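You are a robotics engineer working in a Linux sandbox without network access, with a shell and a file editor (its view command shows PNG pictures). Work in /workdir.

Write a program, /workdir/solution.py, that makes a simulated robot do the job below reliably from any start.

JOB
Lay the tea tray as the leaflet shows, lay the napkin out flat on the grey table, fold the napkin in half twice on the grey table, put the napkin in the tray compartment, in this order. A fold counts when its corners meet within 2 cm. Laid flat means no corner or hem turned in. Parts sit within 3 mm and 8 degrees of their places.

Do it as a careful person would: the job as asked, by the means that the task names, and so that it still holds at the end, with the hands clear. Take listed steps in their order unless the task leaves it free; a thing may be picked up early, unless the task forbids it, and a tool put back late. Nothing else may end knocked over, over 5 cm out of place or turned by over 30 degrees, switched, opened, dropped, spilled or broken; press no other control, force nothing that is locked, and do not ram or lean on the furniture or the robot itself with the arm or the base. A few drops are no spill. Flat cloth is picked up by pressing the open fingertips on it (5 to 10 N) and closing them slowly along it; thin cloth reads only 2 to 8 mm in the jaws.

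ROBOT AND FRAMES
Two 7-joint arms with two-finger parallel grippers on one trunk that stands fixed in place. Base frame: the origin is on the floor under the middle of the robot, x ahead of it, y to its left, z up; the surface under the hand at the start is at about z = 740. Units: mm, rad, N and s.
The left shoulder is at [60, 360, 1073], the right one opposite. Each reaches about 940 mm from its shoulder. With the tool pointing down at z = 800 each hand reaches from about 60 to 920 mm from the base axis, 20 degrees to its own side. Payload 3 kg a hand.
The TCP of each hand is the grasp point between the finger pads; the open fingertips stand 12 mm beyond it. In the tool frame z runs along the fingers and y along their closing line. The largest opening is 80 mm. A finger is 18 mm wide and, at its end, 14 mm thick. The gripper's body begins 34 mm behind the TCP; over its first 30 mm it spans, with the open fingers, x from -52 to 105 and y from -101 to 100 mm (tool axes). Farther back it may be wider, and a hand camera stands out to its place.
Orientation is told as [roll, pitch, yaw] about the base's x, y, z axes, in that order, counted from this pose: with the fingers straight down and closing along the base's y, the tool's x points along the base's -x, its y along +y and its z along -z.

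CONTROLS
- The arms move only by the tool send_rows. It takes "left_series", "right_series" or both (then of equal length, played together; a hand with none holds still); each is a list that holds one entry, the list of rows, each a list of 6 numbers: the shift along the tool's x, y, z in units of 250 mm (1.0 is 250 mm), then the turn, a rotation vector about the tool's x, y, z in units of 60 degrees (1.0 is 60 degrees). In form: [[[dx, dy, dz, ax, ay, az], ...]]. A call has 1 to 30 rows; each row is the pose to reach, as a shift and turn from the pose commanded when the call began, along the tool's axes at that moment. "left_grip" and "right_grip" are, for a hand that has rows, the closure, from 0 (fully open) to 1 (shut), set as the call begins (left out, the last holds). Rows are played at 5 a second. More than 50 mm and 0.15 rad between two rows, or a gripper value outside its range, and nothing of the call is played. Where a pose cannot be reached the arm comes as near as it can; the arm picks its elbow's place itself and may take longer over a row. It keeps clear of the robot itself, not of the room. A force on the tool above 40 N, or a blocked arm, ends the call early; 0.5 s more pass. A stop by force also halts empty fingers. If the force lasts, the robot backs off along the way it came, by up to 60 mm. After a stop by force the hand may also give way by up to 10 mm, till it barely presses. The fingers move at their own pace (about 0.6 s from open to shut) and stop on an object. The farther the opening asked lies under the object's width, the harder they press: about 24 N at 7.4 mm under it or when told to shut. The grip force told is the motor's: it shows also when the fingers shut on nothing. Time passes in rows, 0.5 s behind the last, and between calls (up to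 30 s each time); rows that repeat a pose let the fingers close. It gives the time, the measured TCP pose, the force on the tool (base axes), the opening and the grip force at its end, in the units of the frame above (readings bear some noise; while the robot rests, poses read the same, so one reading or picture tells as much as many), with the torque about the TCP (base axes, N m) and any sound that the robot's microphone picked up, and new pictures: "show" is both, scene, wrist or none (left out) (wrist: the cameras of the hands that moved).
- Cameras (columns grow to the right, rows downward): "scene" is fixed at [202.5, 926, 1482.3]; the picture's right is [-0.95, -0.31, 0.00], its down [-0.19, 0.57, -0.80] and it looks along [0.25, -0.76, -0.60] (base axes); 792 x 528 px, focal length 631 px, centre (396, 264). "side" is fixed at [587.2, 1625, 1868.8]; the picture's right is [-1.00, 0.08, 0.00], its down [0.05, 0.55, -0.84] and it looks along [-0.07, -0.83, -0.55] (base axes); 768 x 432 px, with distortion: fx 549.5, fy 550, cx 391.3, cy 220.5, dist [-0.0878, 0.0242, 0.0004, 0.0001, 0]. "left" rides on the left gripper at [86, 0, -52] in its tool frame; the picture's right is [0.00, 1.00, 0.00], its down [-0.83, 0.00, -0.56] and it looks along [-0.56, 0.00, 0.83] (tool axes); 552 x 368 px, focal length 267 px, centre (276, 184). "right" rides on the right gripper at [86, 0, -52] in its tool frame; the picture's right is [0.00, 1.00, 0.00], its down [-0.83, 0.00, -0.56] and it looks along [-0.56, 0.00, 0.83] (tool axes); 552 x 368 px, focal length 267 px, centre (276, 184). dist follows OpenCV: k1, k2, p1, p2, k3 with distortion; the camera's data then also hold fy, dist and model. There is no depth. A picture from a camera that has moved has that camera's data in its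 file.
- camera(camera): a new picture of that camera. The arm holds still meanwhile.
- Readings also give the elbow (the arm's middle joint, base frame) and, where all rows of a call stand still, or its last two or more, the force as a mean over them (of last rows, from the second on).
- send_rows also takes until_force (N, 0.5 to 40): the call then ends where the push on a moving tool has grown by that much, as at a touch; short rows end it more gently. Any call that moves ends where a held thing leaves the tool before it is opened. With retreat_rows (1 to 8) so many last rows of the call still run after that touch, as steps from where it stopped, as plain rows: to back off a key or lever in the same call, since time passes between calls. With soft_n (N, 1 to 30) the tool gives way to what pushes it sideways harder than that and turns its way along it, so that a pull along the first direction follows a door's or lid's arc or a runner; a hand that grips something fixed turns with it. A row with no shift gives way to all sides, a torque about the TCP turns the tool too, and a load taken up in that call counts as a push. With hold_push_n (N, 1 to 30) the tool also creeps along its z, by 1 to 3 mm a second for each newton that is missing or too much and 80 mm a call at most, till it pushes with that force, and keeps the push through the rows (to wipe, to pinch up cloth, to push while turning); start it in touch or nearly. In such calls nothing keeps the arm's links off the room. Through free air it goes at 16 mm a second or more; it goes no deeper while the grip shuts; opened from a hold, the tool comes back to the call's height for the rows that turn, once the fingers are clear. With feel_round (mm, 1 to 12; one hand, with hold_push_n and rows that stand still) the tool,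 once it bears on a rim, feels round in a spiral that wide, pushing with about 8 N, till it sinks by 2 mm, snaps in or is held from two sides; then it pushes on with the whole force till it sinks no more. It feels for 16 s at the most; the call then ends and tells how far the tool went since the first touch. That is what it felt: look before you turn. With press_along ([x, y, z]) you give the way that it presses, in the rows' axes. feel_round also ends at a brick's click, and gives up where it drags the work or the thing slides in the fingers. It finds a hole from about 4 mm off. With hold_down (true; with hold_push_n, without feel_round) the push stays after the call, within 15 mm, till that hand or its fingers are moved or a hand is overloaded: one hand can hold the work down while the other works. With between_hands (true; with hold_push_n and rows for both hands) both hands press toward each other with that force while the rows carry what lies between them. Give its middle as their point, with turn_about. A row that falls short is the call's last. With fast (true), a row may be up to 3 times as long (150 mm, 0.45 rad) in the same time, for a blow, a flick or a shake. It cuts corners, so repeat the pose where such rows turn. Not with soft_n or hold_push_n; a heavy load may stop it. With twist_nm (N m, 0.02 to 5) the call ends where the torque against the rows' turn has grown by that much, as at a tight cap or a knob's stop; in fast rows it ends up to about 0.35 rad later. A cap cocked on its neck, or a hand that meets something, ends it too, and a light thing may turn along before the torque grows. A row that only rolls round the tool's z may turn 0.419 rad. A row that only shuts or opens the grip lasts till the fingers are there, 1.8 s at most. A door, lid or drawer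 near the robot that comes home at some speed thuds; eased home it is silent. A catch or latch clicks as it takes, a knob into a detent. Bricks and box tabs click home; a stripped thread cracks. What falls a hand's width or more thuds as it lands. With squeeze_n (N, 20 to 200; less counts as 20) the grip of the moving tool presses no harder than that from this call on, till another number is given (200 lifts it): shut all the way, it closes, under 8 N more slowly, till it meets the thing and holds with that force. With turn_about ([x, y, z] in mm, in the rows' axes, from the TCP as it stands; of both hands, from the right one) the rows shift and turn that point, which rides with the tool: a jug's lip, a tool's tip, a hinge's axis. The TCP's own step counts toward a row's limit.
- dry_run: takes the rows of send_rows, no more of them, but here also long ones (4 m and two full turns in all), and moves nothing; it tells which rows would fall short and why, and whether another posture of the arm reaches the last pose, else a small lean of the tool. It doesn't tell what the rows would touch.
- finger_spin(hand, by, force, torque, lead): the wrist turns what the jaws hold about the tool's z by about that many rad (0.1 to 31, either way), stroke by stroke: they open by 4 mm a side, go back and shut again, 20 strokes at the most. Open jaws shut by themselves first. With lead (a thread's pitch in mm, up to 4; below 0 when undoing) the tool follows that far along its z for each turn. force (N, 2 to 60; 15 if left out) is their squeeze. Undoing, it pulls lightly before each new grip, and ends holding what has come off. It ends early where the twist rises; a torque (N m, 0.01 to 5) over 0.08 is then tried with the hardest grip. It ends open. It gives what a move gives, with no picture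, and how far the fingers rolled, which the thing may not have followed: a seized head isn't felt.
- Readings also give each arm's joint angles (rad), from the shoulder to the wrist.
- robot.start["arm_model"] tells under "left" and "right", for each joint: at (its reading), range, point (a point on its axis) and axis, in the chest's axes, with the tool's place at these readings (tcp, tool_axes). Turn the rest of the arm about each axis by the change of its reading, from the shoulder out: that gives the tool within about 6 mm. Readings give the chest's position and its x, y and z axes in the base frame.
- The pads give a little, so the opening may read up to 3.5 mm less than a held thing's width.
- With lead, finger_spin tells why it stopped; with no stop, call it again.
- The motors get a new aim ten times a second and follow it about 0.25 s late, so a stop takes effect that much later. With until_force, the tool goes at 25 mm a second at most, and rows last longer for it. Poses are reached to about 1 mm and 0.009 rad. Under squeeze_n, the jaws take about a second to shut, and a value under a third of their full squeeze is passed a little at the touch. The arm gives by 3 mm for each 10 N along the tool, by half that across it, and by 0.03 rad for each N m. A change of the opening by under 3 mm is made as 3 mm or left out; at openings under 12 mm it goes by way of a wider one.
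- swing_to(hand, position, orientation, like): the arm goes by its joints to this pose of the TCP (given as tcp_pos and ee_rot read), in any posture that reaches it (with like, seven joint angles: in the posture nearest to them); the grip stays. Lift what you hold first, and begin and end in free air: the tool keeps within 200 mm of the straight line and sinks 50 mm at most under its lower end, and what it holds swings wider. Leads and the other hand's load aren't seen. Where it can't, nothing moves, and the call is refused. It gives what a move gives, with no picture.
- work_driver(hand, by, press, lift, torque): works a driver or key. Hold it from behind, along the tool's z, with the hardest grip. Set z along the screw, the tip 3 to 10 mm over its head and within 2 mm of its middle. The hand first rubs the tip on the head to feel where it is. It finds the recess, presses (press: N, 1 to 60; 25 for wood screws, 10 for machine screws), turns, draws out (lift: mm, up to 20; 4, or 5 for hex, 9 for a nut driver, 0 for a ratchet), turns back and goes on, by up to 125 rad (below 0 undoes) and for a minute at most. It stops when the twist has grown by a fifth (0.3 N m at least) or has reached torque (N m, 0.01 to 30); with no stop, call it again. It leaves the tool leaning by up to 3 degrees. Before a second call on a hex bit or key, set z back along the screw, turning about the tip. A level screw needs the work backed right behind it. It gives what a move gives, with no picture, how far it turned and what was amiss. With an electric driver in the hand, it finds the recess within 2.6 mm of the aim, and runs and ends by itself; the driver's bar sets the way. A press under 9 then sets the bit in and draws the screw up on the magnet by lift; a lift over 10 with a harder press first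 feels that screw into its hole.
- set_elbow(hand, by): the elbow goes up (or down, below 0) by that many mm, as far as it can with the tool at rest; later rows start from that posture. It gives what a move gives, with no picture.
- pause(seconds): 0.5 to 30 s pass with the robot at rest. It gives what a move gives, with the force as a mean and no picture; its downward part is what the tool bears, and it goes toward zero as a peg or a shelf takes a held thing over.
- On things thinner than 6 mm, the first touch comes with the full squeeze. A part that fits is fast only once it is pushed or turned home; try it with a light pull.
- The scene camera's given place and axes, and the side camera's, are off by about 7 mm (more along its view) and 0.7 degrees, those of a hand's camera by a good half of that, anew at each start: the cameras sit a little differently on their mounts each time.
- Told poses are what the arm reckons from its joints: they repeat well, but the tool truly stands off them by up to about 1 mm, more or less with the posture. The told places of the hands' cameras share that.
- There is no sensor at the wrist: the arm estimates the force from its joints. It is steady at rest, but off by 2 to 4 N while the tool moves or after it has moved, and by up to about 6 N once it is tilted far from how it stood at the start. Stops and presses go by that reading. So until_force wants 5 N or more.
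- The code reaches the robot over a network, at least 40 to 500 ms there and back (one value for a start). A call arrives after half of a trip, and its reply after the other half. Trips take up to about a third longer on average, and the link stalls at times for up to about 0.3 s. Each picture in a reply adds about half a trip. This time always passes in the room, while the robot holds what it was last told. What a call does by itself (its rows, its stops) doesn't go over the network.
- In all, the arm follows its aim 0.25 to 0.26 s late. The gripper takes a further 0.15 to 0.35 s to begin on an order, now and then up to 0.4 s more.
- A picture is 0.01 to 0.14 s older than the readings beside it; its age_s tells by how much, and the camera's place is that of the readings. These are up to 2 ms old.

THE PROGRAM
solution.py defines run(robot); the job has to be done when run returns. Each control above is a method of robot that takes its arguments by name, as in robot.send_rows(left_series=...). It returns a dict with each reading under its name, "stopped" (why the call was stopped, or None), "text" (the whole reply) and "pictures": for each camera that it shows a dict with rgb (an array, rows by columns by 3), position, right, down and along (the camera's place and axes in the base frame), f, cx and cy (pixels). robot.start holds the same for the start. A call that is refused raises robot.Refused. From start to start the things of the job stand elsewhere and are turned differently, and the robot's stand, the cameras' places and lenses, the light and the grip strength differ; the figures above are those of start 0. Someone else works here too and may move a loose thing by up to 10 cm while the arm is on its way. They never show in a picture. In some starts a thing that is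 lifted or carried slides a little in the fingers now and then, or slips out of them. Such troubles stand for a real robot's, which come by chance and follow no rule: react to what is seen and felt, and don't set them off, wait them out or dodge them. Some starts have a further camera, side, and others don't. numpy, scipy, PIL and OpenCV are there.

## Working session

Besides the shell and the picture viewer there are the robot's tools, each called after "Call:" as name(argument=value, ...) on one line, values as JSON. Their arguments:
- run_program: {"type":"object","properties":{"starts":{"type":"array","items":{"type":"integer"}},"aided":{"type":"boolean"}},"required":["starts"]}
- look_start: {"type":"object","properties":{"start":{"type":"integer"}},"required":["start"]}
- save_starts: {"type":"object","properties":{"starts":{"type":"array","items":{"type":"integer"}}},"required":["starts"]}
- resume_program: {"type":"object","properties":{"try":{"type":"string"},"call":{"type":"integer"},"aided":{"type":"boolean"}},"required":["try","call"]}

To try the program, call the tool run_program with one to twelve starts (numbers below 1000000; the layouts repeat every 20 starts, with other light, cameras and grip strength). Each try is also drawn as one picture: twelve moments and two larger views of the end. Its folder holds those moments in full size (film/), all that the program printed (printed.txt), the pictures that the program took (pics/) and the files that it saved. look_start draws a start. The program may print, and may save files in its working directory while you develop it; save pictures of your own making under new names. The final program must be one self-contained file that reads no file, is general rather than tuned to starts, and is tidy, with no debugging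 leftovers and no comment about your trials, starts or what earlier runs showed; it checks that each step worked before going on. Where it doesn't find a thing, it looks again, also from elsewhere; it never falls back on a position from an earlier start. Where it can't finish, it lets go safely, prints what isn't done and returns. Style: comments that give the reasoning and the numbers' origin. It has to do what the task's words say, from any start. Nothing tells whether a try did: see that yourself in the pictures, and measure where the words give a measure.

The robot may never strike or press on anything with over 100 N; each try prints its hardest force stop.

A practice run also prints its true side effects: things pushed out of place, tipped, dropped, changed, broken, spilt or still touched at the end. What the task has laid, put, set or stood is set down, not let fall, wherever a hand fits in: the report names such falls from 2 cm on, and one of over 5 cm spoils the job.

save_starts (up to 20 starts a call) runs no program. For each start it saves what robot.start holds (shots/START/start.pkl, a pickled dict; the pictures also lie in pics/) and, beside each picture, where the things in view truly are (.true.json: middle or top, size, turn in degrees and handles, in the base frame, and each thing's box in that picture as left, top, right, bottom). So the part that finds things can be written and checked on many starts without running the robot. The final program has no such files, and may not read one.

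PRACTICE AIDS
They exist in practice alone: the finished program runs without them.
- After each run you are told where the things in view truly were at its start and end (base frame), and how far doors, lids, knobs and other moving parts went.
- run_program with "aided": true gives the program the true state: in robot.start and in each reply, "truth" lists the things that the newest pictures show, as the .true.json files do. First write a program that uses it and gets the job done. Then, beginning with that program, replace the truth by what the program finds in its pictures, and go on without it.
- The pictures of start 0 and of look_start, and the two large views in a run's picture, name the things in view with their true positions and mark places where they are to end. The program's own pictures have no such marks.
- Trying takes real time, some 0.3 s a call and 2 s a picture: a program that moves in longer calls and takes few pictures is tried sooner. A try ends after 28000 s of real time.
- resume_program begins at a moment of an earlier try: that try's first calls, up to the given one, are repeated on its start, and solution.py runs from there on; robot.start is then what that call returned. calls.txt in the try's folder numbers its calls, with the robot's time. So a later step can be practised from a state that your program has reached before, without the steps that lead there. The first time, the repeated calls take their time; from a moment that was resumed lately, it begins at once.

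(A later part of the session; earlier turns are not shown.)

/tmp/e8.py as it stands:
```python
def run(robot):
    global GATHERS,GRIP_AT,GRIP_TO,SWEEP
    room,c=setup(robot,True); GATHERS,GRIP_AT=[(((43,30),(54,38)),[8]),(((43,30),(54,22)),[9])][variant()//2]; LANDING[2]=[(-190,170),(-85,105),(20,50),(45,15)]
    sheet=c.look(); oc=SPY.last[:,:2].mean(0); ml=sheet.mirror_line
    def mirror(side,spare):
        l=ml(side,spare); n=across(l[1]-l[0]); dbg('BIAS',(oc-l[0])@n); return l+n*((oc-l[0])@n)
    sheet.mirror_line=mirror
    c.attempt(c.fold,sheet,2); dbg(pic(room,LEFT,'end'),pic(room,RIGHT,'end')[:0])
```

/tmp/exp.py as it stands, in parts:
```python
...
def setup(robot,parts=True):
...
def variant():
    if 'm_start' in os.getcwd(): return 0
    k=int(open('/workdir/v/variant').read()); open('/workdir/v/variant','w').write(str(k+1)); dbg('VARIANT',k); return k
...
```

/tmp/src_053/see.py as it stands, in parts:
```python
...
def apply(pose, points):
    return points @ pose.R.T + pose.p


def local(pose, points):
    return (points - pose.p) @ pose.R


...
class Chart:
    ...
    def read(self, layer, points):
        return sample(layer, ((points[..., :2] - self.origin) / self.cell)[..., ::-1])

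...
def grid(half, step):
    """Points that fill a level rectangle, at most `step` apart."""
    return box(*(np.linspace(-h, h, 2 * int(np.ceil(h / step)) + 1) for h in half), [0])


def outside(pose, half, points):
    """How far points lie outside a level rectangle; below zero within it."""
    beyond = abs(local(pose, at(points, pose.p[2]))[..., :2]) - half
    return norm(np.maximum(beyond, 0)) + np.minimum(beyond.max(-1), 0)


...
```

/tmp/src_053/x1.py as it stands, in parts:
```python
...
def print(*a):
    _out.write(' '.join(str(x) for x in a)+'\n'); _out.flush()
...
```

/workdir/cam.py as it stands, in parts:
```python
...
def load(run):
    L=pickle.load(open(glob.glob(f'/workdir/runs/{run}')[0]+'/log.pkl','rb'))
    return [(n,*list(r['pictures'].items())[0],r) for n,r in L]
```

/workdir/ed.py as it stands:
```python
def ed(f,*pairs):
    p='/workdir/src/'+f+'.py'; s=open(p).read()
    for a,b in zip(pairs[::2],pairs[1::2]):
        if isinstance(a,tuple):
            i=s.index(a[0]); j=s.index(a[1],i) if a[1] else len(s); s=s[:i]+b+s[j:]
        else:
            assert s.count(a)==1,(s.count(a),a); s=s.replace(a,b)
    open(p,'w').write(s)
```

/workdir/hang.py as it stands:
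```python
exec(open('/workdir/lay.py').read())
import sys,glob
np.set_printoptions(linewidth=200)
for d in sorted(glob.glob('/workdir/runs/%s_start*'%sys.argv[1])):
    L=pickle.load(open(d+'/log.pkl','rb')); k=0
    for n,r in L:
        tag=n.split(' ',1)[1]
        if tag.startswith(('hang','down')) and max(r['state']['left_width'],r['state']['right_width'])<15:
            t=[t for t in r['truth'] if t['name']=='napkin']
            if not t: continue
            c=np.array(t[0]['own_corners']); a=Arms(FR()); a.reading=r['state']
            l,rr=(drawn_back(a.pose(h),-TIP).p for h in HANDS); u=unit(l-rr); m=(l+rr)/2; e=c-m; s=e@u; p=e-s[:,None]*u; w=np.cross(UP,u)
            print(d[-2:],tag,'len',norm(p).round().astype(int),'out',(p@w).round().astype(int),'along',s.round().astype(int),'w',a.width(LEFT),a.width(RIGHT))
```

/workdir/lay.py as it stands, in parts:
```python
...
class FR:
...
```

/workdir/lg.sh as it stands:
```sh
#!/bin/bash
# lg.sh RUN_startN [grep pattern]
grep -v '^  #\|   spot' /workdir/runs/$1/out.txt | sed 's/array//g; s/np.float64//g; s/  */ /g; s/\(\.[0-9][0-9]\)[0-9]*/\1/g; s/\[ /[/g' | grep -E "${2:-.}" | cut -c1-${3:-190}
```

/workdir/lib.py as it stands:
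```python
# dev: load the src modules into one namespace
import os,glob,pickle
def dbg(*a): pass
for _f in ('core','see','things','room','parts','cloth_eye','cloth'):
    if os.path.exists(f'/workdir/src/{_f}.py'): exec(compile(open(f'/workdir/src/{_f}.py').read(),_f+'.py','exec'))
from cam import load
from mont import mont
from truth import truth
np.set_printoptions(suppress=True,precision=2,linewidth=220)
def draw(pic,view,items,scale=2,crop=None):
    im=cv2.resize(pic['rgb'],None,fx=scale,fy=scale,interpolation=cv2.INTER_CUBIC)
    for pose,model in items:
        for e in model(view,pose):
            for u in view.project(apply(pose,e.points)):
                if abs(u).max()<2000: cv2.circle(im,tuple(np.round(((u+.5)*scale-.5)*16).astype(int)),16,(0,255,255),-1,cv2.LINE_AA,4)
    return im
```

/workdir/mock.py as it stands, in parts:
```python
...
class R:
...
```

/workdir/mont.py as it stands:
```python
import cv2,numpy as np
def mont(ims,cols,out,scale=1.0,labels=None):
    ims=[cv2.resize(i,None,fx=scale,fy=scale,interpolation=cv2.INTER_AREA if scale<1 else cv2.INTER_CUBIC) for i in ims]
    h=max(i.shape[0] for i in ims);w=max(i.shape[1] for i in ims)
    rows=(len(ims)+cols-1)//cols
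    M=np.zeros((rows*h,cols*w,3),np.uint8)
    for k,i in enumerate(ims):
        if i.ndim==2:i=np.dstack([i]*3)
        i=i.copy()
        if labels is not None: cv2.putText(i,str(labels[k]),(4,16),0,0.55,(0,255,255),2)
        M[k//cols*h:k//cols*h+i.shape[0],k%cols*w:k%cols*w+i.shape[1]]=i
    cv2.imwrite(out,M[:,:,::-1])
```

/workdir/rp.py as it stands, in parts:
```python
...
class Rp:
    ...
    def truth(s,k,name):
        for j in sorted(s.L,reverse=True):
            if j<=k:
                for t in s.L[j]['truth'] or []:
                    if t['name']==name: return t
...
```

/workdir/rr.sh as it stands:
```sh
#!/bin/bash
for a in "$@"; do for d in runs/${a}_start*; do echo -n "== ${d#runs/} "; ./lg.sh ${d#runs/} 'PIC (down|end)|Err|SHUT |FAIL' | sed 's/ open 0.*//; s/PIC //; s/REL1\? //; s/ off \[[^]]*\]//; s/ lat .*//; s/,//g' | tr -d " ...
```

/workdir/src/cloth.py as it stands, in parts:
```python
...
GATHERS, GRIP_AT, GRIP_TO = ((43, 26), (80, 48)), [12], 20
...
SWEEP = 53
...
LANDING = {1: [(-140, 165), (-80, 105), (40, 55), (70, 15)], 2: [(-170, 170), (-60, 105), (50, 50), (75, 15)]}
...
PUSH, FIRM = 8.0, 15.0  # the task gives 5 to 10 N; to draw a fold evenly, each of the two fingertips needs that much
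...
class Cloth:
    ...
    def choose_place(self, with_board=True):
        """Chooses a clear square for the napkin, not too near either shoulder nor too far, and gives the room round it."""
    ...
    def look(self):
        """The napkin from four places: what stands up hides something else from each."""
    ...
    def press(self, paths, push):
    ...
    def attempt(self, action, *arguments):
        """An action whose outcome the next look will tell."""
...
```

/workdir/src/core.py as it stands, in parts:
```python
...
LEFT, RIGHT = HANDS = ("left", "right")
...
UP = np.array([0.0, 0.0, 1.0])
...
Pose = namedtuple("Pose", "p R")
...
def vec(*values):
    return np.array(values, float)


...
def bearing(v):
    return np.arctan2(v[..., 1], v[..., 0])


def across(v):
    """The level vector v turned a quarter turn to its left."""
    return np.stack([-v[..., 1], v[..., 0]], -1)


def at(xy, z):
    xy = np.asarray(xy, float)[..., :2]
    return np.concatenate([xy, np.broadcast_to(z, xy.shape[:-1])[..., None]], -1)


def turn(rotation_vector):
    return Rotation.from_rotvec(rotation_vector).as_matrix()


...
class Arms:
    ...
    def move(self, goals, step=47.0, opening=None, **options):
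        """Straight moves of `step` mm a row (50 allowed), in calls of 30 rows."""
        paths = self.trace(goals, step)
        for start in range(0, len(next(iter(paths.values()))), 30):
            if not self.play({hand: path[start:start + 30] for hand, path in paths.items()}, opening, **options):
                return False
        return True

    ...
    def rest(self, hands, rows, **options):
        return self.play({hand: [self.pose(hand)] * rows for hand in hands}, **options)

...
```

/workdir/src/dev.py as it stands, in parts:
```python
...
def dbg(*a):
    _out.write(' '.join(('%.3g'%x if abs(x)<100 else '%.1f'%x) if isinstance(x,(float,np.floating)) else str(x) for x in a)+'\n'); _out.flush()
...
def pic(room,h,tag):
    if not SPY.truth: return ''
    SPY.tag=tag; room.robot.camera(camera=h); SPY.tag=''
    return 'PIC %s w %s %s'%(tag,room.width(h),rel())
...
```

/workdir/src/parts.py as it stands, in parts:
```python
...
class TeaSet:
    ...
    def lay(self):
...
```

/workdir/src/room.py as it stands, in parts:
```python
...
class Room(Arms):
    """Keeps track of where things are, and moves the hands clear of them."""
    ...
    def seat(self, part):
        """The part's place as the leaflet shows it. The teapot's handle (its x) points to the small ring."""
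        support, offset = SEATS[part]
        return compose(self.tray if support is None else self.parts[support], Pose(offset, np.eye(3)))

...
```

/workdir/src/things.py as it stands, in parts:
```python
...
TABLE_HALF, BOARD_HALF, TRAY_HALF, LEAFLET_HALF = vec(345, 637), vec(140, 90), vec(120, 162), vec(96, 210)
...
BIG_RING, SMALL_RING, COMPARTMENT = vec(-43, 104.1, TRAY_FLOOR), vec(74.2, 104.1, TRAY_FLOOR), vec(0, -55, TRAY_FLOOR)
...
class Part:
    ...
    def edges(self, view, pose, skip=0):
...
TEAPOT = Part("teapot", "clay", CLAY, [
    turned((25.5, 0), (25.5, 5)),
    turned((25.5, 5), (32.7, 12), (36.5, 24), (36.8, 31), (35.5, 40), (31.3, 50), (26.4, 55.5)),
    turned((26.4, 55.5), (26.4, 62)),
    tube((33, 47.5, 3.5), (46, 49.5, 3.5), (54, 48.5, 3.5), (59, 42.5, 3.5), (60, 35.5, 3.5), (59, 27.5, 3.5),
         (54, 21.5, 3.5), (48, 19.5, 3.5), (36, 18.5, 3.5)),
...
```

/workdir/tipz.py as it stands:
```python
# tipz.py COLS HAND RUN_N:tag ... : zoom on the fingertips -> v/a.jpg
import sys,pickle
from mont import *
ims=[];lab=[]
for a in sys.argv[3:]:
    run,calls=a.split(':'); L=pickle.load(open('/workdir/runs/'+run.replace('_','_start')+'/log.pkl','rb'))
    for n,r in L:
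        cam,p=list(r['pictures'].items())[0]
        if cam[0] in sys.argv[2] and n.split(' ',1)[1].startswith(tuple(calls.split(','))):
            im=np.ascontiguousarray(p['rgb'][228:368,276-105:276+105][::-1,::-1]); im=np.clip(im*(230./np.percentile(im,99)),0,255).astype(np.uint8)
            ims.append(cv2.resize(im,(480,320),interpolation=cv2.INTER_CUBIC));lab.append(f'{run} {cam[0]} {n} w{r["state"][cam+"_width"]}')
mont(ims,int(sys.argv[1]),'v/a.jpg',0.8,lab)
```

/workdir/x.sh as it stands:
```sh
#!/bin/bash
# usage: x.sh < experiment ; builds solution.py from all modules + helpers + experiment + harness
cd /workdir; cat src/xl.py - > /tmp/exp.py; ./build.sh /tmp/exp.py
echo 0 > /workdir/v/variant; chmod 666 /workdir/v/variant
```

View /workdir/v/a.jpg

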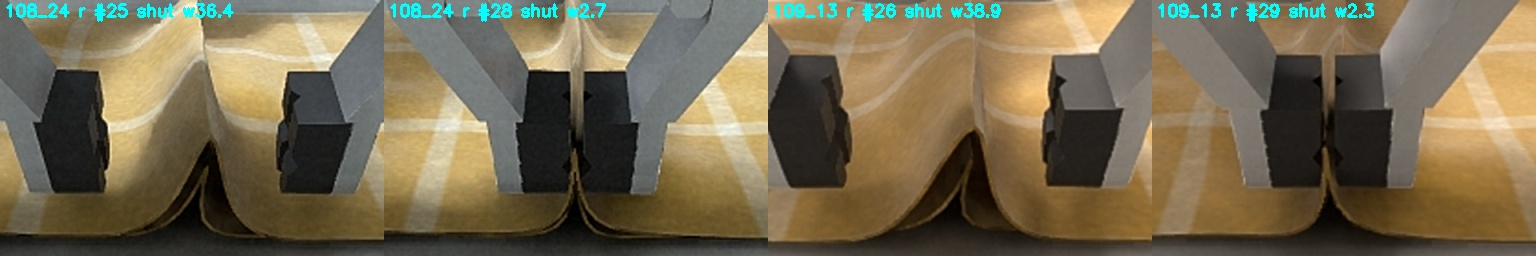

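```bash
cd /workdir
python3 - <<'EOF'
import re
s=open('/tmp/e8.py').read()
s=re.sub(r'GATHERS,GRIP_AT=.*?\[variant','GATHERS,GRIP_AT=[(((43,32),(56,47)),[7]),(((43,30),(54,24)),[11])][variant',s)
open('/tmp/e8.py','w').write(s)
EOF
./x.sh < /tmp/e8.py
```

```text
2027 solution.py
```

Call:
resume_program(try="063_start24", call=138, aided=true)

```text
start 24: the program ran to its end; ended at 331 s after 37 calls; force stops 0; side effects: none; picture: runs/110_start24/film.png
truly, at the start (base frame, mm): tea tray middle [487.0, -267.0, 752.0], turned -155.0 degrees; clay teapot middle [574.0, 445.0, 779.0], turned -70.0 degrees; tea infuser middle [434.0, 510.0, 773.0], turned -89.0 degrees; teapot lid middle [435.0, 426.0, 763.0], turned -89.0 degrees; cup saucer middle [319.0, 388.0, 756.0], turned 29.0 degrees; tea cup middle [351.0, 514.0, 769.0], turned -89.0 degrees; napkin middle [508.0, 66.0, 761.0], its own corners [[414.0, 42.0, 741.0], [453.0, 141.0, 741.0], [524.0, 125.0, 743.0], [541.0, -47.0, 741.0]], 28% lying open; grey table top [585.0, 58.0, 740.0], turned 90.0 degrees; tray compartment top [464.0, -217.0, 748.0], turned -155.0 degrees; leaflet middle [809.0, 93.0, 873.0], turned -90.0 degrees
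truly, at the end (base frame, mm): tea tray middle [487.0, -267.0, 752.0], turned -155.0 degrees; clay teapot middle [574.0, 445.0, 779.0], turned -70.0 degrees; tea infuser middle [434.0, 510.0, 773.0], turned -89.0 degrees; teapot lid middle [435.0, 426.0, 763.0], turned -89.0 degrees; cup saucer middle [319.0, 388.0, 756.0], turned 29.0 degrees; tea cup middle [351.0, 514.0, 769.0], turned -89.0 degrees; napkin middle [494.0, 115.0, 741.0], its own corners [[378.0, -19.0, 742.0], [671.0, 114.0, 741.0], [675.0, 110.0, 744.0], [381.0, -23.0, 743.0]], 51% lying open; grey table top [585.0, 58.0, 740.0], turned 90.0 degrees; tray compartment top [464.0, -217.0, 748.0], turned -155.0 degrees; leaflet middle [809.0, 93.0, 873.0], turned -90.0 degrees; white parts board middle [449.0, 469.0, 744.0], turned -89.0 degrees
```

Call:
resume_program(try="064_start13", call=149, aided=true)

```text
start 13: the program ran to its end; ended at 350 s after 42 calls; force stops 0; side effects: none; picture: runs/111_start13/film.png
truly, at the start (base frame, mm): tea tray middle [512.0, -479.0, 752.0], turned 5.0 degrees; clay teapot middle [593.0, 273.0, 776.0], turned 35.0 degrees; tea infuser middle [342.0, 188.0, 773.0], turned 162.0 degrees; teapot lid middle [436.0, 341.0, 761.0], turned -153.0 degrees; cup saucer middle [319.0, 268.0, 756.0], turned -97.0 degrees; tea cup middle [321.0, 371.0, 763.0], turned -172.0 degrees; napkin middle [526.0, -53.0, 757.0], its own corners [[439.0, -66.0, 741.0], [486.0, 32.0, 741.0], [578.0, 22.0, 747.0], [536.0, -169.0, 741.0]], 26% lying open; grey table top [585.0, -92.0, 740.0], turned 90.0 degrees; tray compartment top [516.0, -534.0, 748.0], turned 5.0 degrees; leaflet middle [770.0, -33.0, 873.0], turned -93.0 degrees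; white parts board middle [435.0, 242.0, 744.0], turned -95.0 degrees
truly, at the end (base frame, mm): tea tray middle [512.0, -479.0, 752.0], turned 5.0 degrees; clay teapot middle [593.0, 277.0, 776.0], turned 32.0 degrees; tea infuser middle [342.0, 190.0, 773.0], turned 164.0 degrees; teapot lid middle [433.0, 346.0, 761.0], turned -154.0 degrees; cup saucer middle [317.0, 269.0, 756.0], turned -96.0 degrees; tea cup middle [321.0, 371.0, 763.0], turned -172.0 degrees; napkin middle [479.0, -48.0, 743.0], its own corners [[560.0, -125.0, 741.0], [561.0, -121.0, 743.0], [556.0, -130.0, 750.0], [542.0, -128.0, 741.0]], 27% lying open; grey table top [585.0, -92.0, 740.0], turned 90.0 degrees; tray compartment top [516.0, -534.0, 748.0], turned 5.0 degrees; white parts board middle [434.0, 246.0, 744.0], turned -94.0 degrees; leaflet middle [770.0, -33.0, 873.0], turned -93.0 degrees
```

Call:
resume_program(try="063_start24", call=138, aided=true)

```text
start 24: the program ran to its end; ended at 344 s after 42 calls; force stops 0; side effects: none; picture: runs/112_start24/film.png
truly, at the start (base frame, mm): tea tray middle [487.0, -267.0, 752.0], turned -155.0 degrees; clay teapot middle [574.0, 445.0, 779.0], turned -70.0 degrees; tea infuser middle [434.0, 510.0, 773.0], turned -89.0 degrees; teapot lid middle [435.0, 426.0, 763.0], turned -89.0 degrees; cup saucer middle [319.0, 388.0, 756.0], turned 29.0 degrees; tea cup middle [351.0, 514.0, 769.0], turned -89.0 degrees; napkin middle [508.0, 66.0, 761.0], its own corners [[414.0, 42.0, 741.0], [453.0, 141.0, 741.0], [524.0, 125.0, 743.0], [541.0, -47.0, 741.0]], 28% lying open; grey table top [585.0, 58.0, 740.0], turned 90.0 degrees; tray compartment top [464.0, -217.0, 748.0], turned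 -155.0 degrees; leaflet middle [809.0, 93.0, 873.0], turned -90.0 degrees
truly, at the end (base frame, mm): tea tray middle [487.0, -267.0, 752.0], turned -155.0 degrees; clay teapot middle [574.0, 445.0, 779.0], turned -70.0 degrees; tea infuser middle [434.0, 510.0, 773.0], turned -89.0 degrees; teapot lid middle [435.0, 426.0, 763.0], turned -89.0 degrees; cup saucer middle [319.0, 388.0, 756.0], turned 29.0 degrees; tea cup middle [351.0, 514.0, 769.0], turned -89.0 degrees; napkin middle [521.0, 110.0, 743.0], its own corners [[600.0, 33.0, 741.0], [599.0, 34.0, 742.0], [587.0, 22.0, 746.0], [584.0, 25.0, 741.0]], 27% lying open; grey table top [585.0, 58.0, 740.0], turned 90.0 degrees; tray compartment top [464.0, -217.0, 748.0], turned -155.0 degrees; white parts board middle [449.0, 469.0, 744.0], turned -89.0 degrees; leaflet middle [809.0, 93.0, 873.0], turned -90.0 degrees
```

Call:
resume_program(try="064_start13", call=149, aided=true)

```text
start 13: the program ran to its end; ended at 354 s after 42 calls; force stops 0; side effects: none; picture: runs/113_start13/film.png
truly, at the start (base frame, mm): tea tray middle [512.0, -479.0, 752.0], turned 5.0 degrees; clay teapot middle [593.0, 273.0, 776.0], turned 35.0 degrees; tea infuser middle [342.0, 188.0, 773.0], turned 162.0 degrees; teapot lid middle [436.0, 341.0, 761.0], turned -153.0 degrees; cup saucer middle [319.0, 268.0, 756.0], turned -97.0 degrees; tea cup middle [321.0, 371.0, 763.0], turned -172.0 degrees; napkin middle [526.0, -53.0, 757.0], its own corners [[439.0, -66.0, 741.0], [486.0, 32.0, 741.0], [578.0, 22.0, 747.0], [536.0, -169.0, 741.0]], 26% lying open; grey table top [585.0, -92.0, 740.0], turned 90.0 degrees; tray compartment top [516.0, -534.0, 748.0], turned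 5.0 degrees; leaflet middle [770.0, -33.0, 873.0], turned -93.0 degrees; white parts board middle [435.0, 242.0, 744.0], turned -95.0 degrees
truly, at the end (base frame, mm): tea tray middle [512.0, -479.0, 752.0], turned 5.0 degrees; clay teapot middle [593.0, 277.0, 776.0], turned 32.0 degrees; tea infuser middle [342.0, 190.0, 773.0], turned 164.0 degrees; teapot lid middle [433.0, 346.0, 761.0], turned -154.0 degrees; cup saucer middle [317.0, 269.0, 756.0], turned -96.0 degrees; tea cup middle [321.0, 371.0, 763.0], turned -172.0 degrees; napkin middle [457.0, -47.0, 742.0], its own corners [[536.0, -128.0, 741.0], [537.0, -121.0, 745.0], [527.0, -129.0, 751.0], [527.0, -127.0, 741.0]], 27% lying open; grey table top [585.0, -92.0, 740.0], turned 90.0 degrees; tray compartment top [516.0, -534.0, 748.0], turned 5.0 degrees; white parts board middle [434.0, 246.0, 744.0], turned -94.0 degrees; leaflet middle [770.0, -33.0, 873.0], turned -93.0 degrees
```

```bash
cd /workdir; ./rr.sh 110 111 112 113; python3 tipz.py 4 r 110_24:shut 111_13:shut 112_24:shut 113_13:shut
```

```text
== 110_start24 SHUT [r l] w [46.2 46.2] draw [-9 2 2 -10]|SHUT [r l] w [0.0 0.0] draw [-7 1 2 -9]|FAILED the fingers have missed the napkin|end w 42.5 [1 5] [2 5] |
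== 111_start13 SHUT [r l] w [46.4 46.3] draw [-11 8 9 -12]|SHUT [r l] w [2.3 2.0] draw [-13 15 18 -15]|down w 2.0 back [5 6 1 -13] side [-1 -5 4 2] max 20 top 771|end w 30.1 back [5 6 1 -13] side [-1 -5 4 2] max 20 top 760|
13 hang len [157 156 148 147] out [  5 -15 -22  15] along [-79 -69 -81 -79] w 2.0 2.3
== 112_start24 SHUT [r l] w [23.8 24.1] draw [-18 18 19 -20]|SHUT [r l] w [2.7 2.0] draw [-29 27 31 -31]|down w 2.0 back [5 5 2 -12] side [-4 -5 4 4] max 19 top 773|end w 29.9 back [8 7 -6 -9] side [-4 -5 6 3] max 18 top 764|
24 hang len [153 151 144 145] out [ -3 -10 -16  10] along [-82 -77 -86 -88] w 2.0 2.7
== 113_start13 SHUT [r l] w [25.2 24.1] draw [-23 18 18 -25]|SHUT [r l] w [2.9 2.5] draw [-27 28 30 -27]|down w 2.5 back [0 7 2 -9] side [1 -5 2 1] max 17 top 774|end w 29.5 back [4 5 -5 -5] side [2 -5 3 1] max 14 top 756|
13 hang len [150 150 143 146] out [ 16  -9 -15  14] along [-76 -68 -81 -75] w 2.5 2.9
```

View /workdir/v/a.jpg

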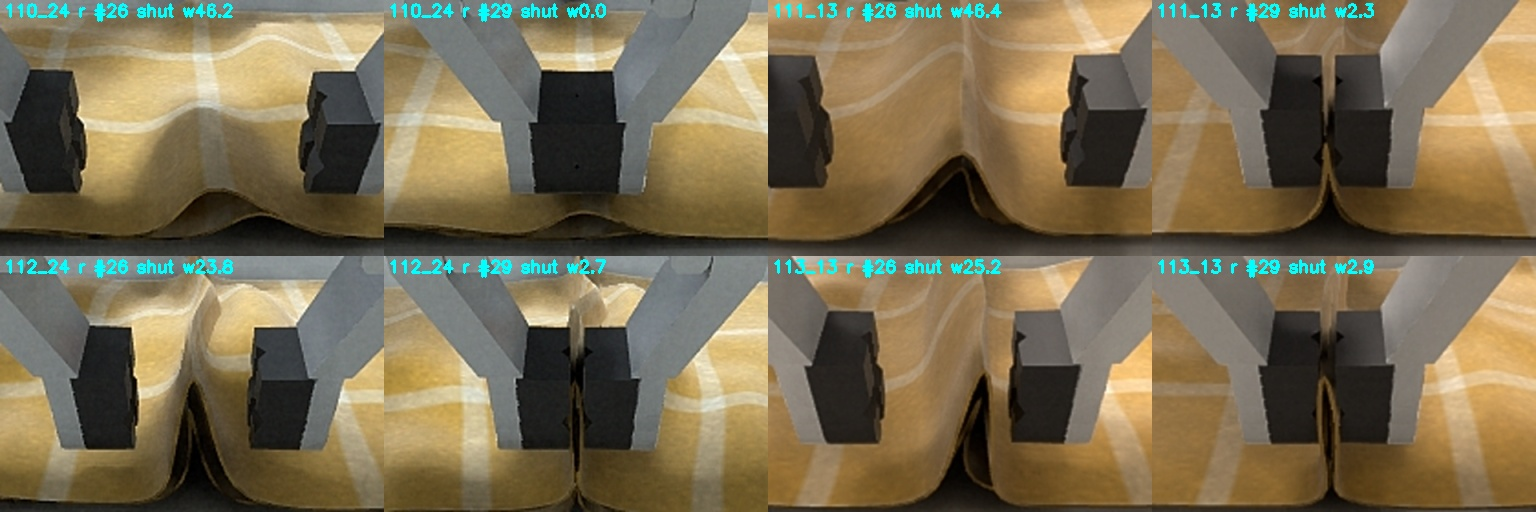

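```bash
cd /workdir
cat > /tmp/p.py <<'EOF'
from ed import ed
ed('cloth',
"""            room.rest(paths, 4, opening=0)
""","""            if height == 4:
                self.press(paths, PUSH)
                room.rest(paths, 2, opening=0, hold_push_n=PUSH)
            else:
                room.rest(paths, 4, opening=0)
""")
EOF
PYTHONPATH=/workdir python3 /tmp/p.py
python3 - <<'EOF'
import re
s=open('/tmp/e8.py').read()
s=re.sub(r'GATHERS,GRIP_AT=.*?\[variant','GRIP_TO=12.5; GATHERS,GRIP_AT=[(((43,30),(54,24)),[11,4]),(((43,29),(54,14)),[13])][variant',s)
open('/tmp/e8.py','w').write(s)
EOF
./x.sh < /tmp/e8.py
```

```text
2031 solution.py
```

Call:
resume_program(try="063_start24", call=138, aided=true)

```text
start 24: the program ran to its end; ended at 358 s after 49 calls; force stops 0; side effects: none; picture: runs/114_start24/film.png
truly, at the start (base frame, mm): tea tray middle [487.0, -267.0, 752.0], turned -155.0 degrees; clay teapot middle [574.0, 445.0, 779.0], turned -70.0 degrees; tea infuser middle [434.0, 510.0, 773.0], turned -89.0 degrees; teapot lid middle [435.0, 426.0, 763.0], turned -89.0 degrees; cup saucer middle [319.0, 388.0, 756.0], turned 29.0 degrees; tea cup middle [351.0, 514.0, 769.0], turned -89.0 degrees; napkin middle [508.0, 66.0, 761.0], its own corners [[414.0, 42.0, 741.0], [453.0, 141.0, 741.0], [524.0, 125.0, 743.0], [541.0, -47.0, 741.0]], 28% lying open; grey table top [585.0, 58.0, 740.0], turned 90.0 degrees; tray compartment top [464.0, -217.0, 748.0], turned -155.0 degrees; leaflet middle [809.0, 93.0, 873.0], turned -90.0 degrees
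truly, at the end (base frame, mm): tea tray middle [487.0, -267.0, 752.0], turned -155.0 degrees; clay teapot middle [574.0, 445.0, 779.0], turned -70.0 degrees; tea infuser middle [434.0, 510.0, 773.0], turned -89.0 degrees; teapot lid middle [435.0, 426.0, 763.0], turned -89.0 degrees; cup saucer middle [319.0, 388.0, 756.0], turned 29.0 degrees; tea cup middle [351.0, 514.0, 769.0], turned -89.0 degrees; napkin middle [508.0, 116.0, 745.0], its own corners [[615.0, 52.0, 741.0], [583.0, 46.0, 743.0], [575.0, 38.0, 746.0], [569.0, 29.0, 741.0]], 28% lying open; grey table top [585.0, 58.0, 740.0], turned 90.0 degrees; tray compartment top [464.0, -217.0, 748.0], turned -155.0 degrees; white parts board middle [449.0, 469.0, 744.0], turned -89.0 degrees; leaflet middle [809.0, 93.0, 873.0], turned -90.0 degrees
```

Call:
resume_program(try="064_start13", call=149, aided=true)

```text
start 13: the program ran to its end; ended at 364 s after 48 calls; force stops 0; side effects: none; picture: runs/115_start13/film.png
truly, at the start (base frame, mm): tea tray middle [512.0, -479.0, 752.0], turned 5.0 degrees; clay teapot middle [593.0, 273.0, 776.0], turned 35.0 degrees; tea infuser middle [342.0, 188.0, 773.0], turned 162.0 degrees; teapot lid middle [436.0, 341.0, 761.0], turned -153.0 degrees; cup saucer middle [319.0, 268.0, 756.0], turned -97.0 degrees; tea cup middle [321.0, 371.0, 763.0], turned -172.0 degrees; napkin middle [526.0, -53.0, 757.0], its own corners [[439.0, -66.0, 741.0], [486.0, 32.0, 741.0], [578.0, 22.0, 747.0], [536.0, -169.0, 741.0]], 26% lying open; grey table top [585.0, -92.0, 740.0], turned 90.0 degrees; tray compartment top [516.0, -534.0, 748.0], turned 5.0 degrees; leaflet middle [770.0, -33.0, 873.0], turned -93.0 degrees; white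 parts board middle [435.0, 242.0, 744.0], turned -95.0 degrees
truly, at the end (base frame, mm): tea tray middle [512.0, -479.0, 752.0], turned 5.0 degrees; clay teapot middle [593.0, 277.0, 776.0], turned 32.0 degrees; tea infuser middle [342.0, 190.0, 773.0], turned 164.0 degrees; teapot lid middle [433.0, 346.0, 761.0], turned -154.0 degrees; cup saucer middle [317.0, 269.0, 756.0], turned -96.0 degrees; tea cup middle [321.0, 371.0, 763.0], turned -172.0 degrees; napkin middle [458.0, -46.0, 743.0], its own corners [[544.0, -120.0, 741.0], [543.0, -115.0, 750.0], [526.0, -130.0, 750.0], [524.0, -128.0, 741.0]], 27% lying open; grey table top [585.0, -92.0, 740.0], turned 90.0 degrees; tray compartment top [516.0, -534.0, 748.0], turned 5.0 degrees; white parts board middle [434.0, 246.0, 744.0], turned -94.0 degrees; leaflet middle [770.0, -33.0, 873.0], turned -93.0 degrees
```

Call:
resume_program(try="063_start24", call=138, aided=true)

```text
start 24: the program ran to its end; ended at 343 s after 42 calls; force stops 0; side effects: none; picture: runs/116_start24/film.png
truly, at the start (base frame, mm): tea tray middle [487.0, -267.0, 752.0], turned -155.0 degrees; clay teapot middle [574.0, 445.0, 779.0], turned -70.0 degrees; tea infuser middle [434.0, 510.0, 773.0], turned -89.0 degrees; teapot lid middle [435.0, 426.0, 763.0], turned -89.0 degrees; cup saucer middle [319.0, 388.0, 756.0], turned 29.0 degrees; tea cup middle [351.0, 514.0, 769.0], turned -89.0 degrees; napkin middle [508.0, 66.0, 761.0], its own corners [[414.0, 42.0, 741.0], [453.0, 141.0, 741.0], [524.0, 125.0, 743.0], [541.0, -47.0, 741.0]], 28% lying open; grey table top [585.0, 58.0, 740.0], turned 90.0 degrees; tray compartment top [464.0, -217.0, 748.0], turned -155.0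 degrees; leaflet middle [809.0, 93.0, 873.0], turned -90.0 degrees
truly, at the end (base frame, mm): tea tray middle [487.0, -267.0, 752.0], turned -155.0 degrees; clay teapot middle [574.0, 445.0, 779.0], turned -70.0 degrees; tea infuser middle [434.0, 510.0, 773.0], turned -89.0 degrees; teapot lid middle [435.0, 426.0, 763.0], turned -89.0 degrees; cup saucer middle [319.0, 388.0, 756.0], turned 29.0 degrees; tea cup middle [351.0, 514.0, 769.0], turned -89.0 degrees; napkin middle [505.0, 114.0, 743.0], its own corners [[588.0, 43.0, 741.0], [586.0, 40.0, 742.0], [578.0, 31.0, 746.0], [574.0, 32.0, 741.0]], 26% lying open; grey table top [585.0, 58.0, 740.0], turned 90.0 degrees; tray compartment top [464.0, -217.0, 748.0], turned -155.0 degrees; white parts board middle [449.0, 469.0, 744.0], turned -89.0 degrees; leaflet middle [809.0, 93.0, 873.0], turned -90.0 degrees
```

Call:
resume_program(try="064_start13", call=149, aided=true)

```text
start 13: the program ran to its end; ended at 353 s after 43 calls; force stops 0; side effects: none; picture: runs/117_start13/film.png
truly, at the start (base frame, mm): tea tray middle [512.0, -479.0, 752.0], turned 5.0 degrees; clay teapot middle [593.0, 273.0, 776.0], turned 35.0 degrees; tea infuser middle [342.0, 188.0, 773.0], turned 162.0 degrees; teapot lid middle [436.0, 341.0, 761.0], turned -153.0 degrees; cup saucer middle [319.0, 268.0, 756.0], turned -97.0 degrees; tea cup middle [321.0, 371.0, 763.0], turned -172.0 degrees; napkin middle [526.0, -53.0, 757.0], its own corners [[439.0, -66.0, 741.0], [486.0, 32.0, 741.0], [578.0, 22.0, 747.0], [536.0, -169.0, 741.0]], 26% lying open; grey table top [585.0, -92.0, 740.0], turned 90.0 degrees; tray compartment top [516.0, -534.0, 748.0], turned 5.0 degrees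; leaflet middle [770.0, -33.0, 873.0], turned -93.0 degrees; white parts board middle [435.0, 242.0, 744.0], turned -95.0 degrees
truly, at the end (base frame, mm): tea tray middle [512.0, -479.0, 752.0], turned 5.0 degrees; clay teapot middle [593.0, 277.0, 776.0], turned 32.0 degrees; tea infuser middle [342.0, 190.0, 773.0], turned 164.0 degrees; teapot lid middle [433.0, 346.0, 761.0], turned -154.0 degrees; cup saucer middle [317.0, 269.0, 756.0], turned -96.0 degrees; tea cup middle [321.0, 371.0, 763.0], turned -172.0 degrees; napkin middle [464.0, -48.0, 743.0], its own corners [[548.0, -126.0, 741.0], [548.0, -118.0, 745.0], [535.0, -128.0, 751.0], [533.0, -128.0, 741.0]], 27% lying open; grey table top [585.0, -92.0, 740.0], turned 90.0 degrees; tray compartment top [516.0, -534.0, 748.0], turned 5.0 degrees; white parts board middle [434.0, 246.0, 744.0], turned -94.0 degrees; leaflet middle [770.0, -33.0, 873.0], turned -93.0 degrees
```

```bash
cd /workdir; ./rr.sh 114 115 116 117; python3 tipz.py 5 r 114_24:shut 116_24:shut 115_13:shut 117_13:shut
```

```text
== 114_start24 SHUT [r l] w [24.1 24.1] draw [-19 17 18 -21]|SHUT [r l] w [12.2 12.2] draw [-19 24 27 -25]|SHUT [r l] w [3.4 3.7] draw [-23 26 29 -30]|down w 3.4 back [24 -1 0 -24] side [-12 -2 4 9] max 52 top 783|end w 29.6 back [30 -2 -11 -17] side [-11 -5 3 12] max 51 top 765|
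24 hang len [164 136 133 131] out [ 16 -11 -16  11] along [-69 -76 -80 -83] w 3.4 2.7
== 115_start13 SHUT [r l] w [25.2 23.6] draw [-22 20 20 -24]|SHUT [r l] w [12.6 12.4] draw [-21 27 31 -28]|SHUT [r l] w [3.1 4.1] draw [-24 20 29 -32]|down w 4.0 back [5 11 -1 -16] side [-3 -8 7 5] max 31 top 785|end w 30.1 back [10 9 -8 -10] side [-3 -8 7 5] max 25 top 767|
13 hang len [150 148 133 132] out [ 17 -13 -19  19] along [-70 -62 -81 -80] w 4.0 2.9
== 116_start24 SHUT [r l] w [12.6 13.9] draw [-26 23 24 -27]|SHUT [r l] w [2.7 2.7] draw [-28 29 30 -30]|down w 2.7 back [2 6 5 -13] side [-6 -2 4 5] max 20 top 784|end w 29.6 back [7 5 -4 -8] side [-6 -3 5 4] max 18 top 765|
24 hang len [143 138 133 132] out [  3  -6 -11  12] along [-77 -81 -88 -88] w 2.7 2.7
== 117_start13 SHUT [r l] w [13.0 13.7] draw [-25 22 23 -27]|SHUT [r l] w [2.7 2.3] draw [-28 27 30 -29]|down w 2.3 back [4 6 1 -12] side [2 -6 1 4] max 21 top 777|end w 30.4 back [7 7 -6 -8] side [1 -7 3 3] max 18 top 765|
13 hang len [153 151 143 143] out [  8 -10 -16  14] along [-80 -68 -80 -81] w 2.3 2.7
```

View /workdir/v/a.jpg

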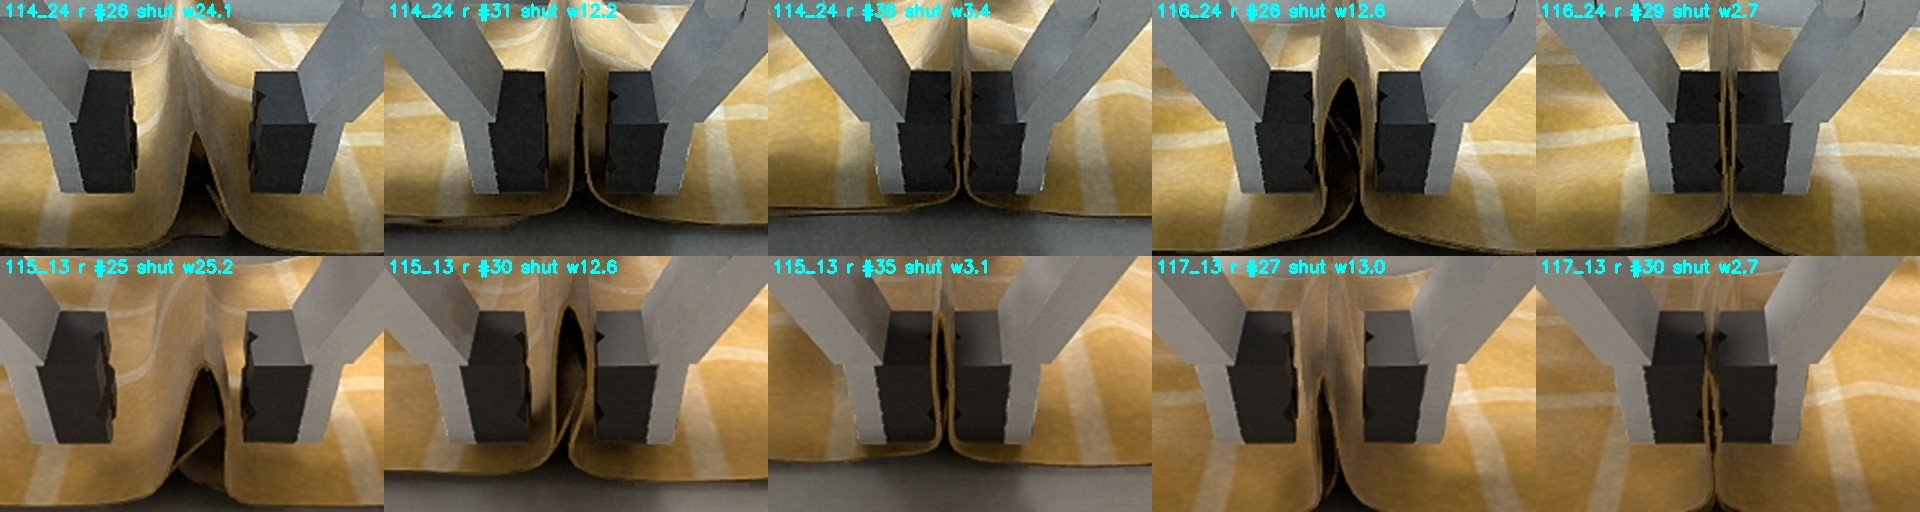

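```bash
cd /workdir
grep -n "LEAFLET_\|TABLE_HALF =\|TRAY_HALF.*=\|COMPARTMENT.*=" src/things.py | head; cat lay.py | head -30; cat > /tmp/q.py <<'EOF'
exec(open('/workdir/lay.py').read())
import json
for L in range(20):
    T=json.load(open('/workdir/truth.json'))[str(L)]
    room=Room(FR())
    P=lambda n,dy=0:Pose(at(T[n].get('centre',T[n].get('top')),740),turn(np.radians(T[n]['yaw']+dy)*UP))
    room.table=P('grey table',-90); room.tray=P('tea tray'); room.leaflet=P('leaflet',90)
    room.board=P('white parts board',90) if 'white parts board' in T else Pose(vec(450,900,740),np.eye(3))
    c=Cloth(room); m=c.choose_place()
    if m<20: c.choose_place(False)
    foot=apply(room.leaflet,vec(-LEAFLET_HALF[0],0,0))
    lane=apply(room.leaflet,grid(vec(110,100),10)+vec(-LEAFLET_HALF[0]-110,0,0))
    print(L,'edge',round(room.table.p[0]-TABLE_HALF[0]),'place',c.place,'foot',foot[:2].round(),round(np.degrees(bearing(room.leaflet.R[:,0]))),'lane tray %.0f board %.0f'%(outside(room.tray,TRAY_HALF,lane[:,:2]).min(),outside(room.board,BOARD_HALF,lane[:,:2]).min()),'pot',room.seat(TEAPOT).p[:2].round(),'comp',apply(room.tray,COMPARTMENT)[:2].round(),T['tea tray']['yaw'])
EOF
python3 /tmp/q.py | grep -v PLACE
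```

```text
7:TABLE_HALF, BOARD_HALF, TRAY_HALF, LEAFLET_HALF = vec(345, 637), vec(140, 90), vec(120, 162), vec(96, 210)
8:BOARD_TOP, TRAY_FLOOR, TRAY_RIM, TRAY_WALL, LEAFLET_TOP = 8.0, 8.0, 24.0, 5.75, 265.0
9:BIG_RING, SMALL_RING, COMPARTMENT = vec(-43, 104.1, TRAY_FLOOR), vec(74.2, 104.1, TRAY_FLOOR), vec(0, -55, TRAY_FLOOR)
10:COMPARTMENT_HALF, DIVIDER_Y = vec(113, 100), 52.0
exec(open('/workdir/lib.py').read())
import json
TR=json.load(open('/workdir/truth.json'))
class FR:
    start={}
def mk(n,stacked=True):
    room=Room(FR()); T=TR[str(n)]
    P=lambda n,dy=0:Pose(at(T[n].get('centre',T[n].get('top')),740),turn(np.radians(T[n]['yaw']+dy)*UP))
    room.table=P('grey table',-90); room.tray=P('tea tray'); room.leaflet=P('leaflet',90); room.board=P('white parts board',90) if 'white parts board' in T else Pose(at(np.mean([T[k]['centre'] for k in ('clay teapot','tea infuser','teapot lid','cup saucer','tea cup')],0),740),np.eye(3))
    for p in (TEAPOT,INFUSER,LID,SAUCER,CUP): room.parts[p]=room.seat(p)
    c=Cloth(room); m=c.choose_place(); return room,c,m,T
0 edge 290 place [546. 128.] foot [739. 140.] 4 lane tray 84 board 123 pot [ 595. -134.] comp [ 437. -180.] -89.0
1 edge 290 place [540. 104.] foot [730.  15.] -6 lane tray 32 board 106 pot [ 516. -168.] comp [ 488. -331.] -25.0
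2 edge 290 place [546.  86.] foot [745. 124.] 4 lane tray 142 board 129 pot [ 405. -276.] comp [ 569. -264.] 79.0
3 edge 240 place [504. 146.] foot [694.  16.] 1 lane tray -44 board 215 pot [ 538. -310.] comp [ 476. -157.] -173.0
4 edge 240 place [528. 116.] foot [713.  93.] 0 lane tray 63 board 187 pot [ 570. -343.] comp [ 464. -217.] -155.0
5 edge 240 place [498. 116.] foot [699. -69.] 4 lane tray -89 board 205 pot [ 505. -372.] comp [ 513. -208.] 162.0
6 edge 290 place [486. 122.] foot [673.  76.] 1 lane tray 42 board 635 pot [ 477. -127.] comp [ 523. -285.] 1.0
7 edge 240 place [450. 236.] foot [647. 175.] 4 lane tray 9 board 62 pot [381.  -7.] comp [ 424. -166.] 0.0
8 edge 240 place [504.  32.] foot [697. -44.] -4 lane tray 27 board 153 pot [ 427. -214.] comp [ 461. -375.] -3.0
9 edge 290 place [546. 206.] foot [731.  -8.] -2 lane tray -101 board 207 pot [529. -54.] comp [ 546. -218.] -9.0
10 edge 240 place [498. 110.] foot [702.   9.] 5 lane tray 12 board 177 pot [ 578. -234.] comp [ 414. -223.] -109.0
11 edge 290 place [552. 188.] foot [748. -10.] 3 lane tray -87 board 243 pot [ 436. -269.] comp [ 557. -156.] 118.0
12 edge 290 place [534. 260.] foot [741.  31.] 5 lane tray -116 board 254 pot [561. -18.] comp [ 458. -146.] -54.0
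13 edge 240 place [480. -46.] foot [674. -28.] -3 lane tray 182 board 62 pot [ 460. -379.] comp [ 517. -534.] 5.0
14 edge 240 place [540. 134.] foot [726.  89.] 0 lane tray 71 board 201 pot [ 561. -306.] comp [ 426. -212.] -140.0
15 edge 290 place [564. 176.] foot [759.   7.] -4 lane tray -41 board 688 pot [ 457. -147.] comp [ 568. -269.] 27.0
16 edge 290 place [480.  38.] foot [666. 125.] 0 lane tray 166 board 110 pot [ 646. -223.] comp [ 493. -285.] -83.0
17 edge 240 place [462.   8.] foot [656.  70.] 4 lane tray 140 board 117 pot [ 558. -265.] comp [ 418. -353.] -73.0
18 edge 290 place [540.  80.] foot [747. 103.] 6 lane tray 112 board 129 pot [ 541. -415.] comp [ 546. -250.] 163.0
19 edge 290 place [528. 164.] foot [714.  97.] 0 lane tray 31 board 121 pot [ 515. -104.] comp [ 507. -268.] -18.0
```

```bash
cd /workdir; cat > /tmp/p.py <<'EOF'
from ed import ed
ed('cloth',
"""            if height == 4:
                self.press(paths, PUSH)
                room.rest(paths, 2, opening=0, hold_push_n=PUSH)
            else:
                room.rest(paths, 4, opening=0)
""","""            room.rest(paths, 4, opening=0)
""","np.arange(-2, 7) / 3","np.arange(-2, 3 + len(LANDING[number])) / 3",
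"[-bearing(edges[outward])]","[bearing(self.room.leaflet.R[:, 0]) - bearing(edges[outward])]",
"""        if not room.move({hand: path[3:] for hand, path in paths.items()}, step=20):
""","""        k = 3
        for j in STOPS:
            room.move({hand: path[k:j + 1] for hand, path in paths.items()}, step=20); k = j + 1
            dbg(pic(room, RIGHT, 'hang'))
        if not room.move({hand: path[k:] for hand, path in paths.items()}, step=20):
""","SWEEP = 53","SWEEP = 53\nSTOPS = []")
EOF
PYTHONPATH=/workdir python3 /tmp/p.py
cat > /tmp/e8.py <<'EOF'
def run(robot):
    global GATHERS,GRIP_AT,GRIP_TO,SWEEP,STOPS
    room,c=setup(robot,True); GATHERS,GRIP_AT=[(((43,29),(54,36)),[8]),(((43,29),(54,20)),[11])][variant()//2]
    LANDING[2]=[(45,175),(65,145),(70,125),(22,125),(45,100),(90,55),(145,15)]; STOPS=[5,7,8,10]
    sheet=c.look(); oc=SPY.last[:,:2].mean(0); ml=sheet.mirror_line
    c.place=apply(room.leaflet,vec(-LEAFLET_HALF[0],local(room.leaflet,at(c.place,740))[1],0))[:2]+vec(20,0)
    def mirror(side,spare):
        l=ml(side,spare); n=across(l[1]-l[0]); return l+n*((oc-l[0])@n)
    sheet.mirror_line=mirror
    c.attempt(c.fold,sheet,2); dbg(pic(room,LEFT,'end'),pic(room,RIGHT,'end')[:0])
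EOF
./x.sh < /tmp/e8.py; python3 mock.py 080_24 2>&1 | tail -5 | cut -c1-200; grep FOLD /tmp/m_start24/out.txt
```

```text
2034 solution.py
calls 29 time 4 ok
FOLD 2 lean [np.float64(0.13), np.float64(0.28)] twist -0.445 0 0 len 140 lead -154.7
```

Call:
resume_program(try="063_start24", call=138, aided=true)

```text
start 24: the program ran to its end; ended at 349 s after 50 calls; force stops 0; side effects: none; picture: runs/118_start24/film.png
truly, at the start (base frame, mm): tea tray middle [487.0, -267.0, 752.0], turned -155.0 degrees; clay teapot middle [574.0, 445.0, 779.0], turned -70.0 degrees; tea infuser middle [434.0, 510.0, 773.0], turned -89.0 degrees; teapot lid middle [435.0, 426.0, 763.0], turned -89.0 degrees; cup saucer middle [319.0, 388.0, 756.0], turned 29.0 degrees; tea cup middle [351.0, 514.0, 769.0], turned -89.0 degrees; napkin middle [508.0, 66.0, 761.0], its own corners [[414.0, 42.0, 741.0], [453.0, 141.0, 741.0], [524.0, 125.0, 743.0], [541.0, -47.0, 741.0]], 28% lying open; grey table top [585.0, 58.0, 740.0], turned 90.0 degrees; tray compartment top [464.0, -217.0, 748.0], turned -155.0 degrees; leaflet middle [809.0, 93.0, 873.0], turned -90.0 degrees
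truly, at the end (base frame, mm): tea tray middle [487.0, -267.0, 752.0], turned -155.0 degrees; clay teapot middle [574.0, 445.0, 779.0], turned -70.0 degrees; tea infuser middle [434.0, 510.0, 773.0], turned -89.0 degrees; teapot lid middle [435.0, 426.0, 763.0], turned -89.0 degrees; cup saucer middle [319.0, 388.0, 756.0], turned 29.0 degrees; tea cup middle [351.0, 514.0, 769.0], turned -89.0 degrees; napkin middle [602.0, 114.0, 748.0], its own corners [[657.0, 39.0, 741.0], [666.0, 40.0, 741.0], [668.0, 32.0, 744.0], [640.0, 34.0, 741.0]], 20% lying open; grey table top [585.0, 58.0, 740.0], turned 90.0 degrees; tray compartment top [464.0, -217.0, 748.0], turned -155.0 degrees; leaflet middle [809.0, 93.0, 873.0], turned -90.0 degrees; white parts board middle [449.0, 469.0, 744.0], turned -89.0 degrees
```

Call:
resume_program(try="064_start13", call=149, aided=true)

```text
start 13: the program ran to its end; ended at 358 s after 50 calls; force stops 0; side effects: none; picture: runs/119_start13/film.png
truly, at the start (base frame, mm): tea tray middle [512.0, -479.0, 752.0], turned 5.0 degrees; clay teapot middle [593.0, 273.0, 776.0], turned 35.0 degrees; tea infuser middle [342.0, 188.0, 773.0], turned 162.0 degrees; teapot lid middle [436.0, 341.0, 761.0], turned -153.0 degrees; cup saucer middle [319.0, 268.0, 756.0], turned -97.0 degrees; tea cup middle [321.0, 371.0, 763.0], turned -172.0 degrees; napkin middle [526.0, -53.0, 757.0], its own corners [[439.0, -66.0, 741.0], [486.0, 32.0, 741.0], [578.0, 22.0, 747.0], [536.0, -169.0, 741.0]], 26% lying open; grey table top [585.0, -92.0, 740.0], turned 90.0 degrees; tray compartment top [516.0, -534.0, 748.0], turned 5.0 degrees; leaflet middle [770.0, -33.0, 873.0], turned -93.0 degrees; white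 parts board middle [435.0, 242.0, 744.0], turned -95.0 degrees
truly, at the end (base frame, mm): tea tray middle [512.0, -479.0, 752.0], turned 5.0 degrees; clay teapot middle [593.0, 277.0, 776.0], turned 32.0 degrees; tea infuser middle [342.0, 190.0, 773.0], turned 164.0 degrees; teapot lid middle [433.0, 346.0, 761.0], turned -154.0 degrees; cup saucer middle [317.0, 269.0, 756.0], turned -96.0 degrees; tea cup middle [321.0, 371.0, 763.0], turned -172.0 degrees; napkin middle [564.0, -52.0, 750.0], its own corners [[616.0, -129.0, 741.0], [622.0, -122.0, 746.0], [640.0, -133.0, 746.0], [582.0, -129.0, 741.0]], 21% lying open; grey table top [585.0, -92.0, 740.0], turned 90.0 degrees; tray compartment top [516.0, -534.0, 748.0], turned 5.0 degrees; white parts board middle [434.0, 246.0, 744.0], turned -94.0 degrees; leaflet middle [770.0, -33.0, 873.0], turned -93.0 degrees
```

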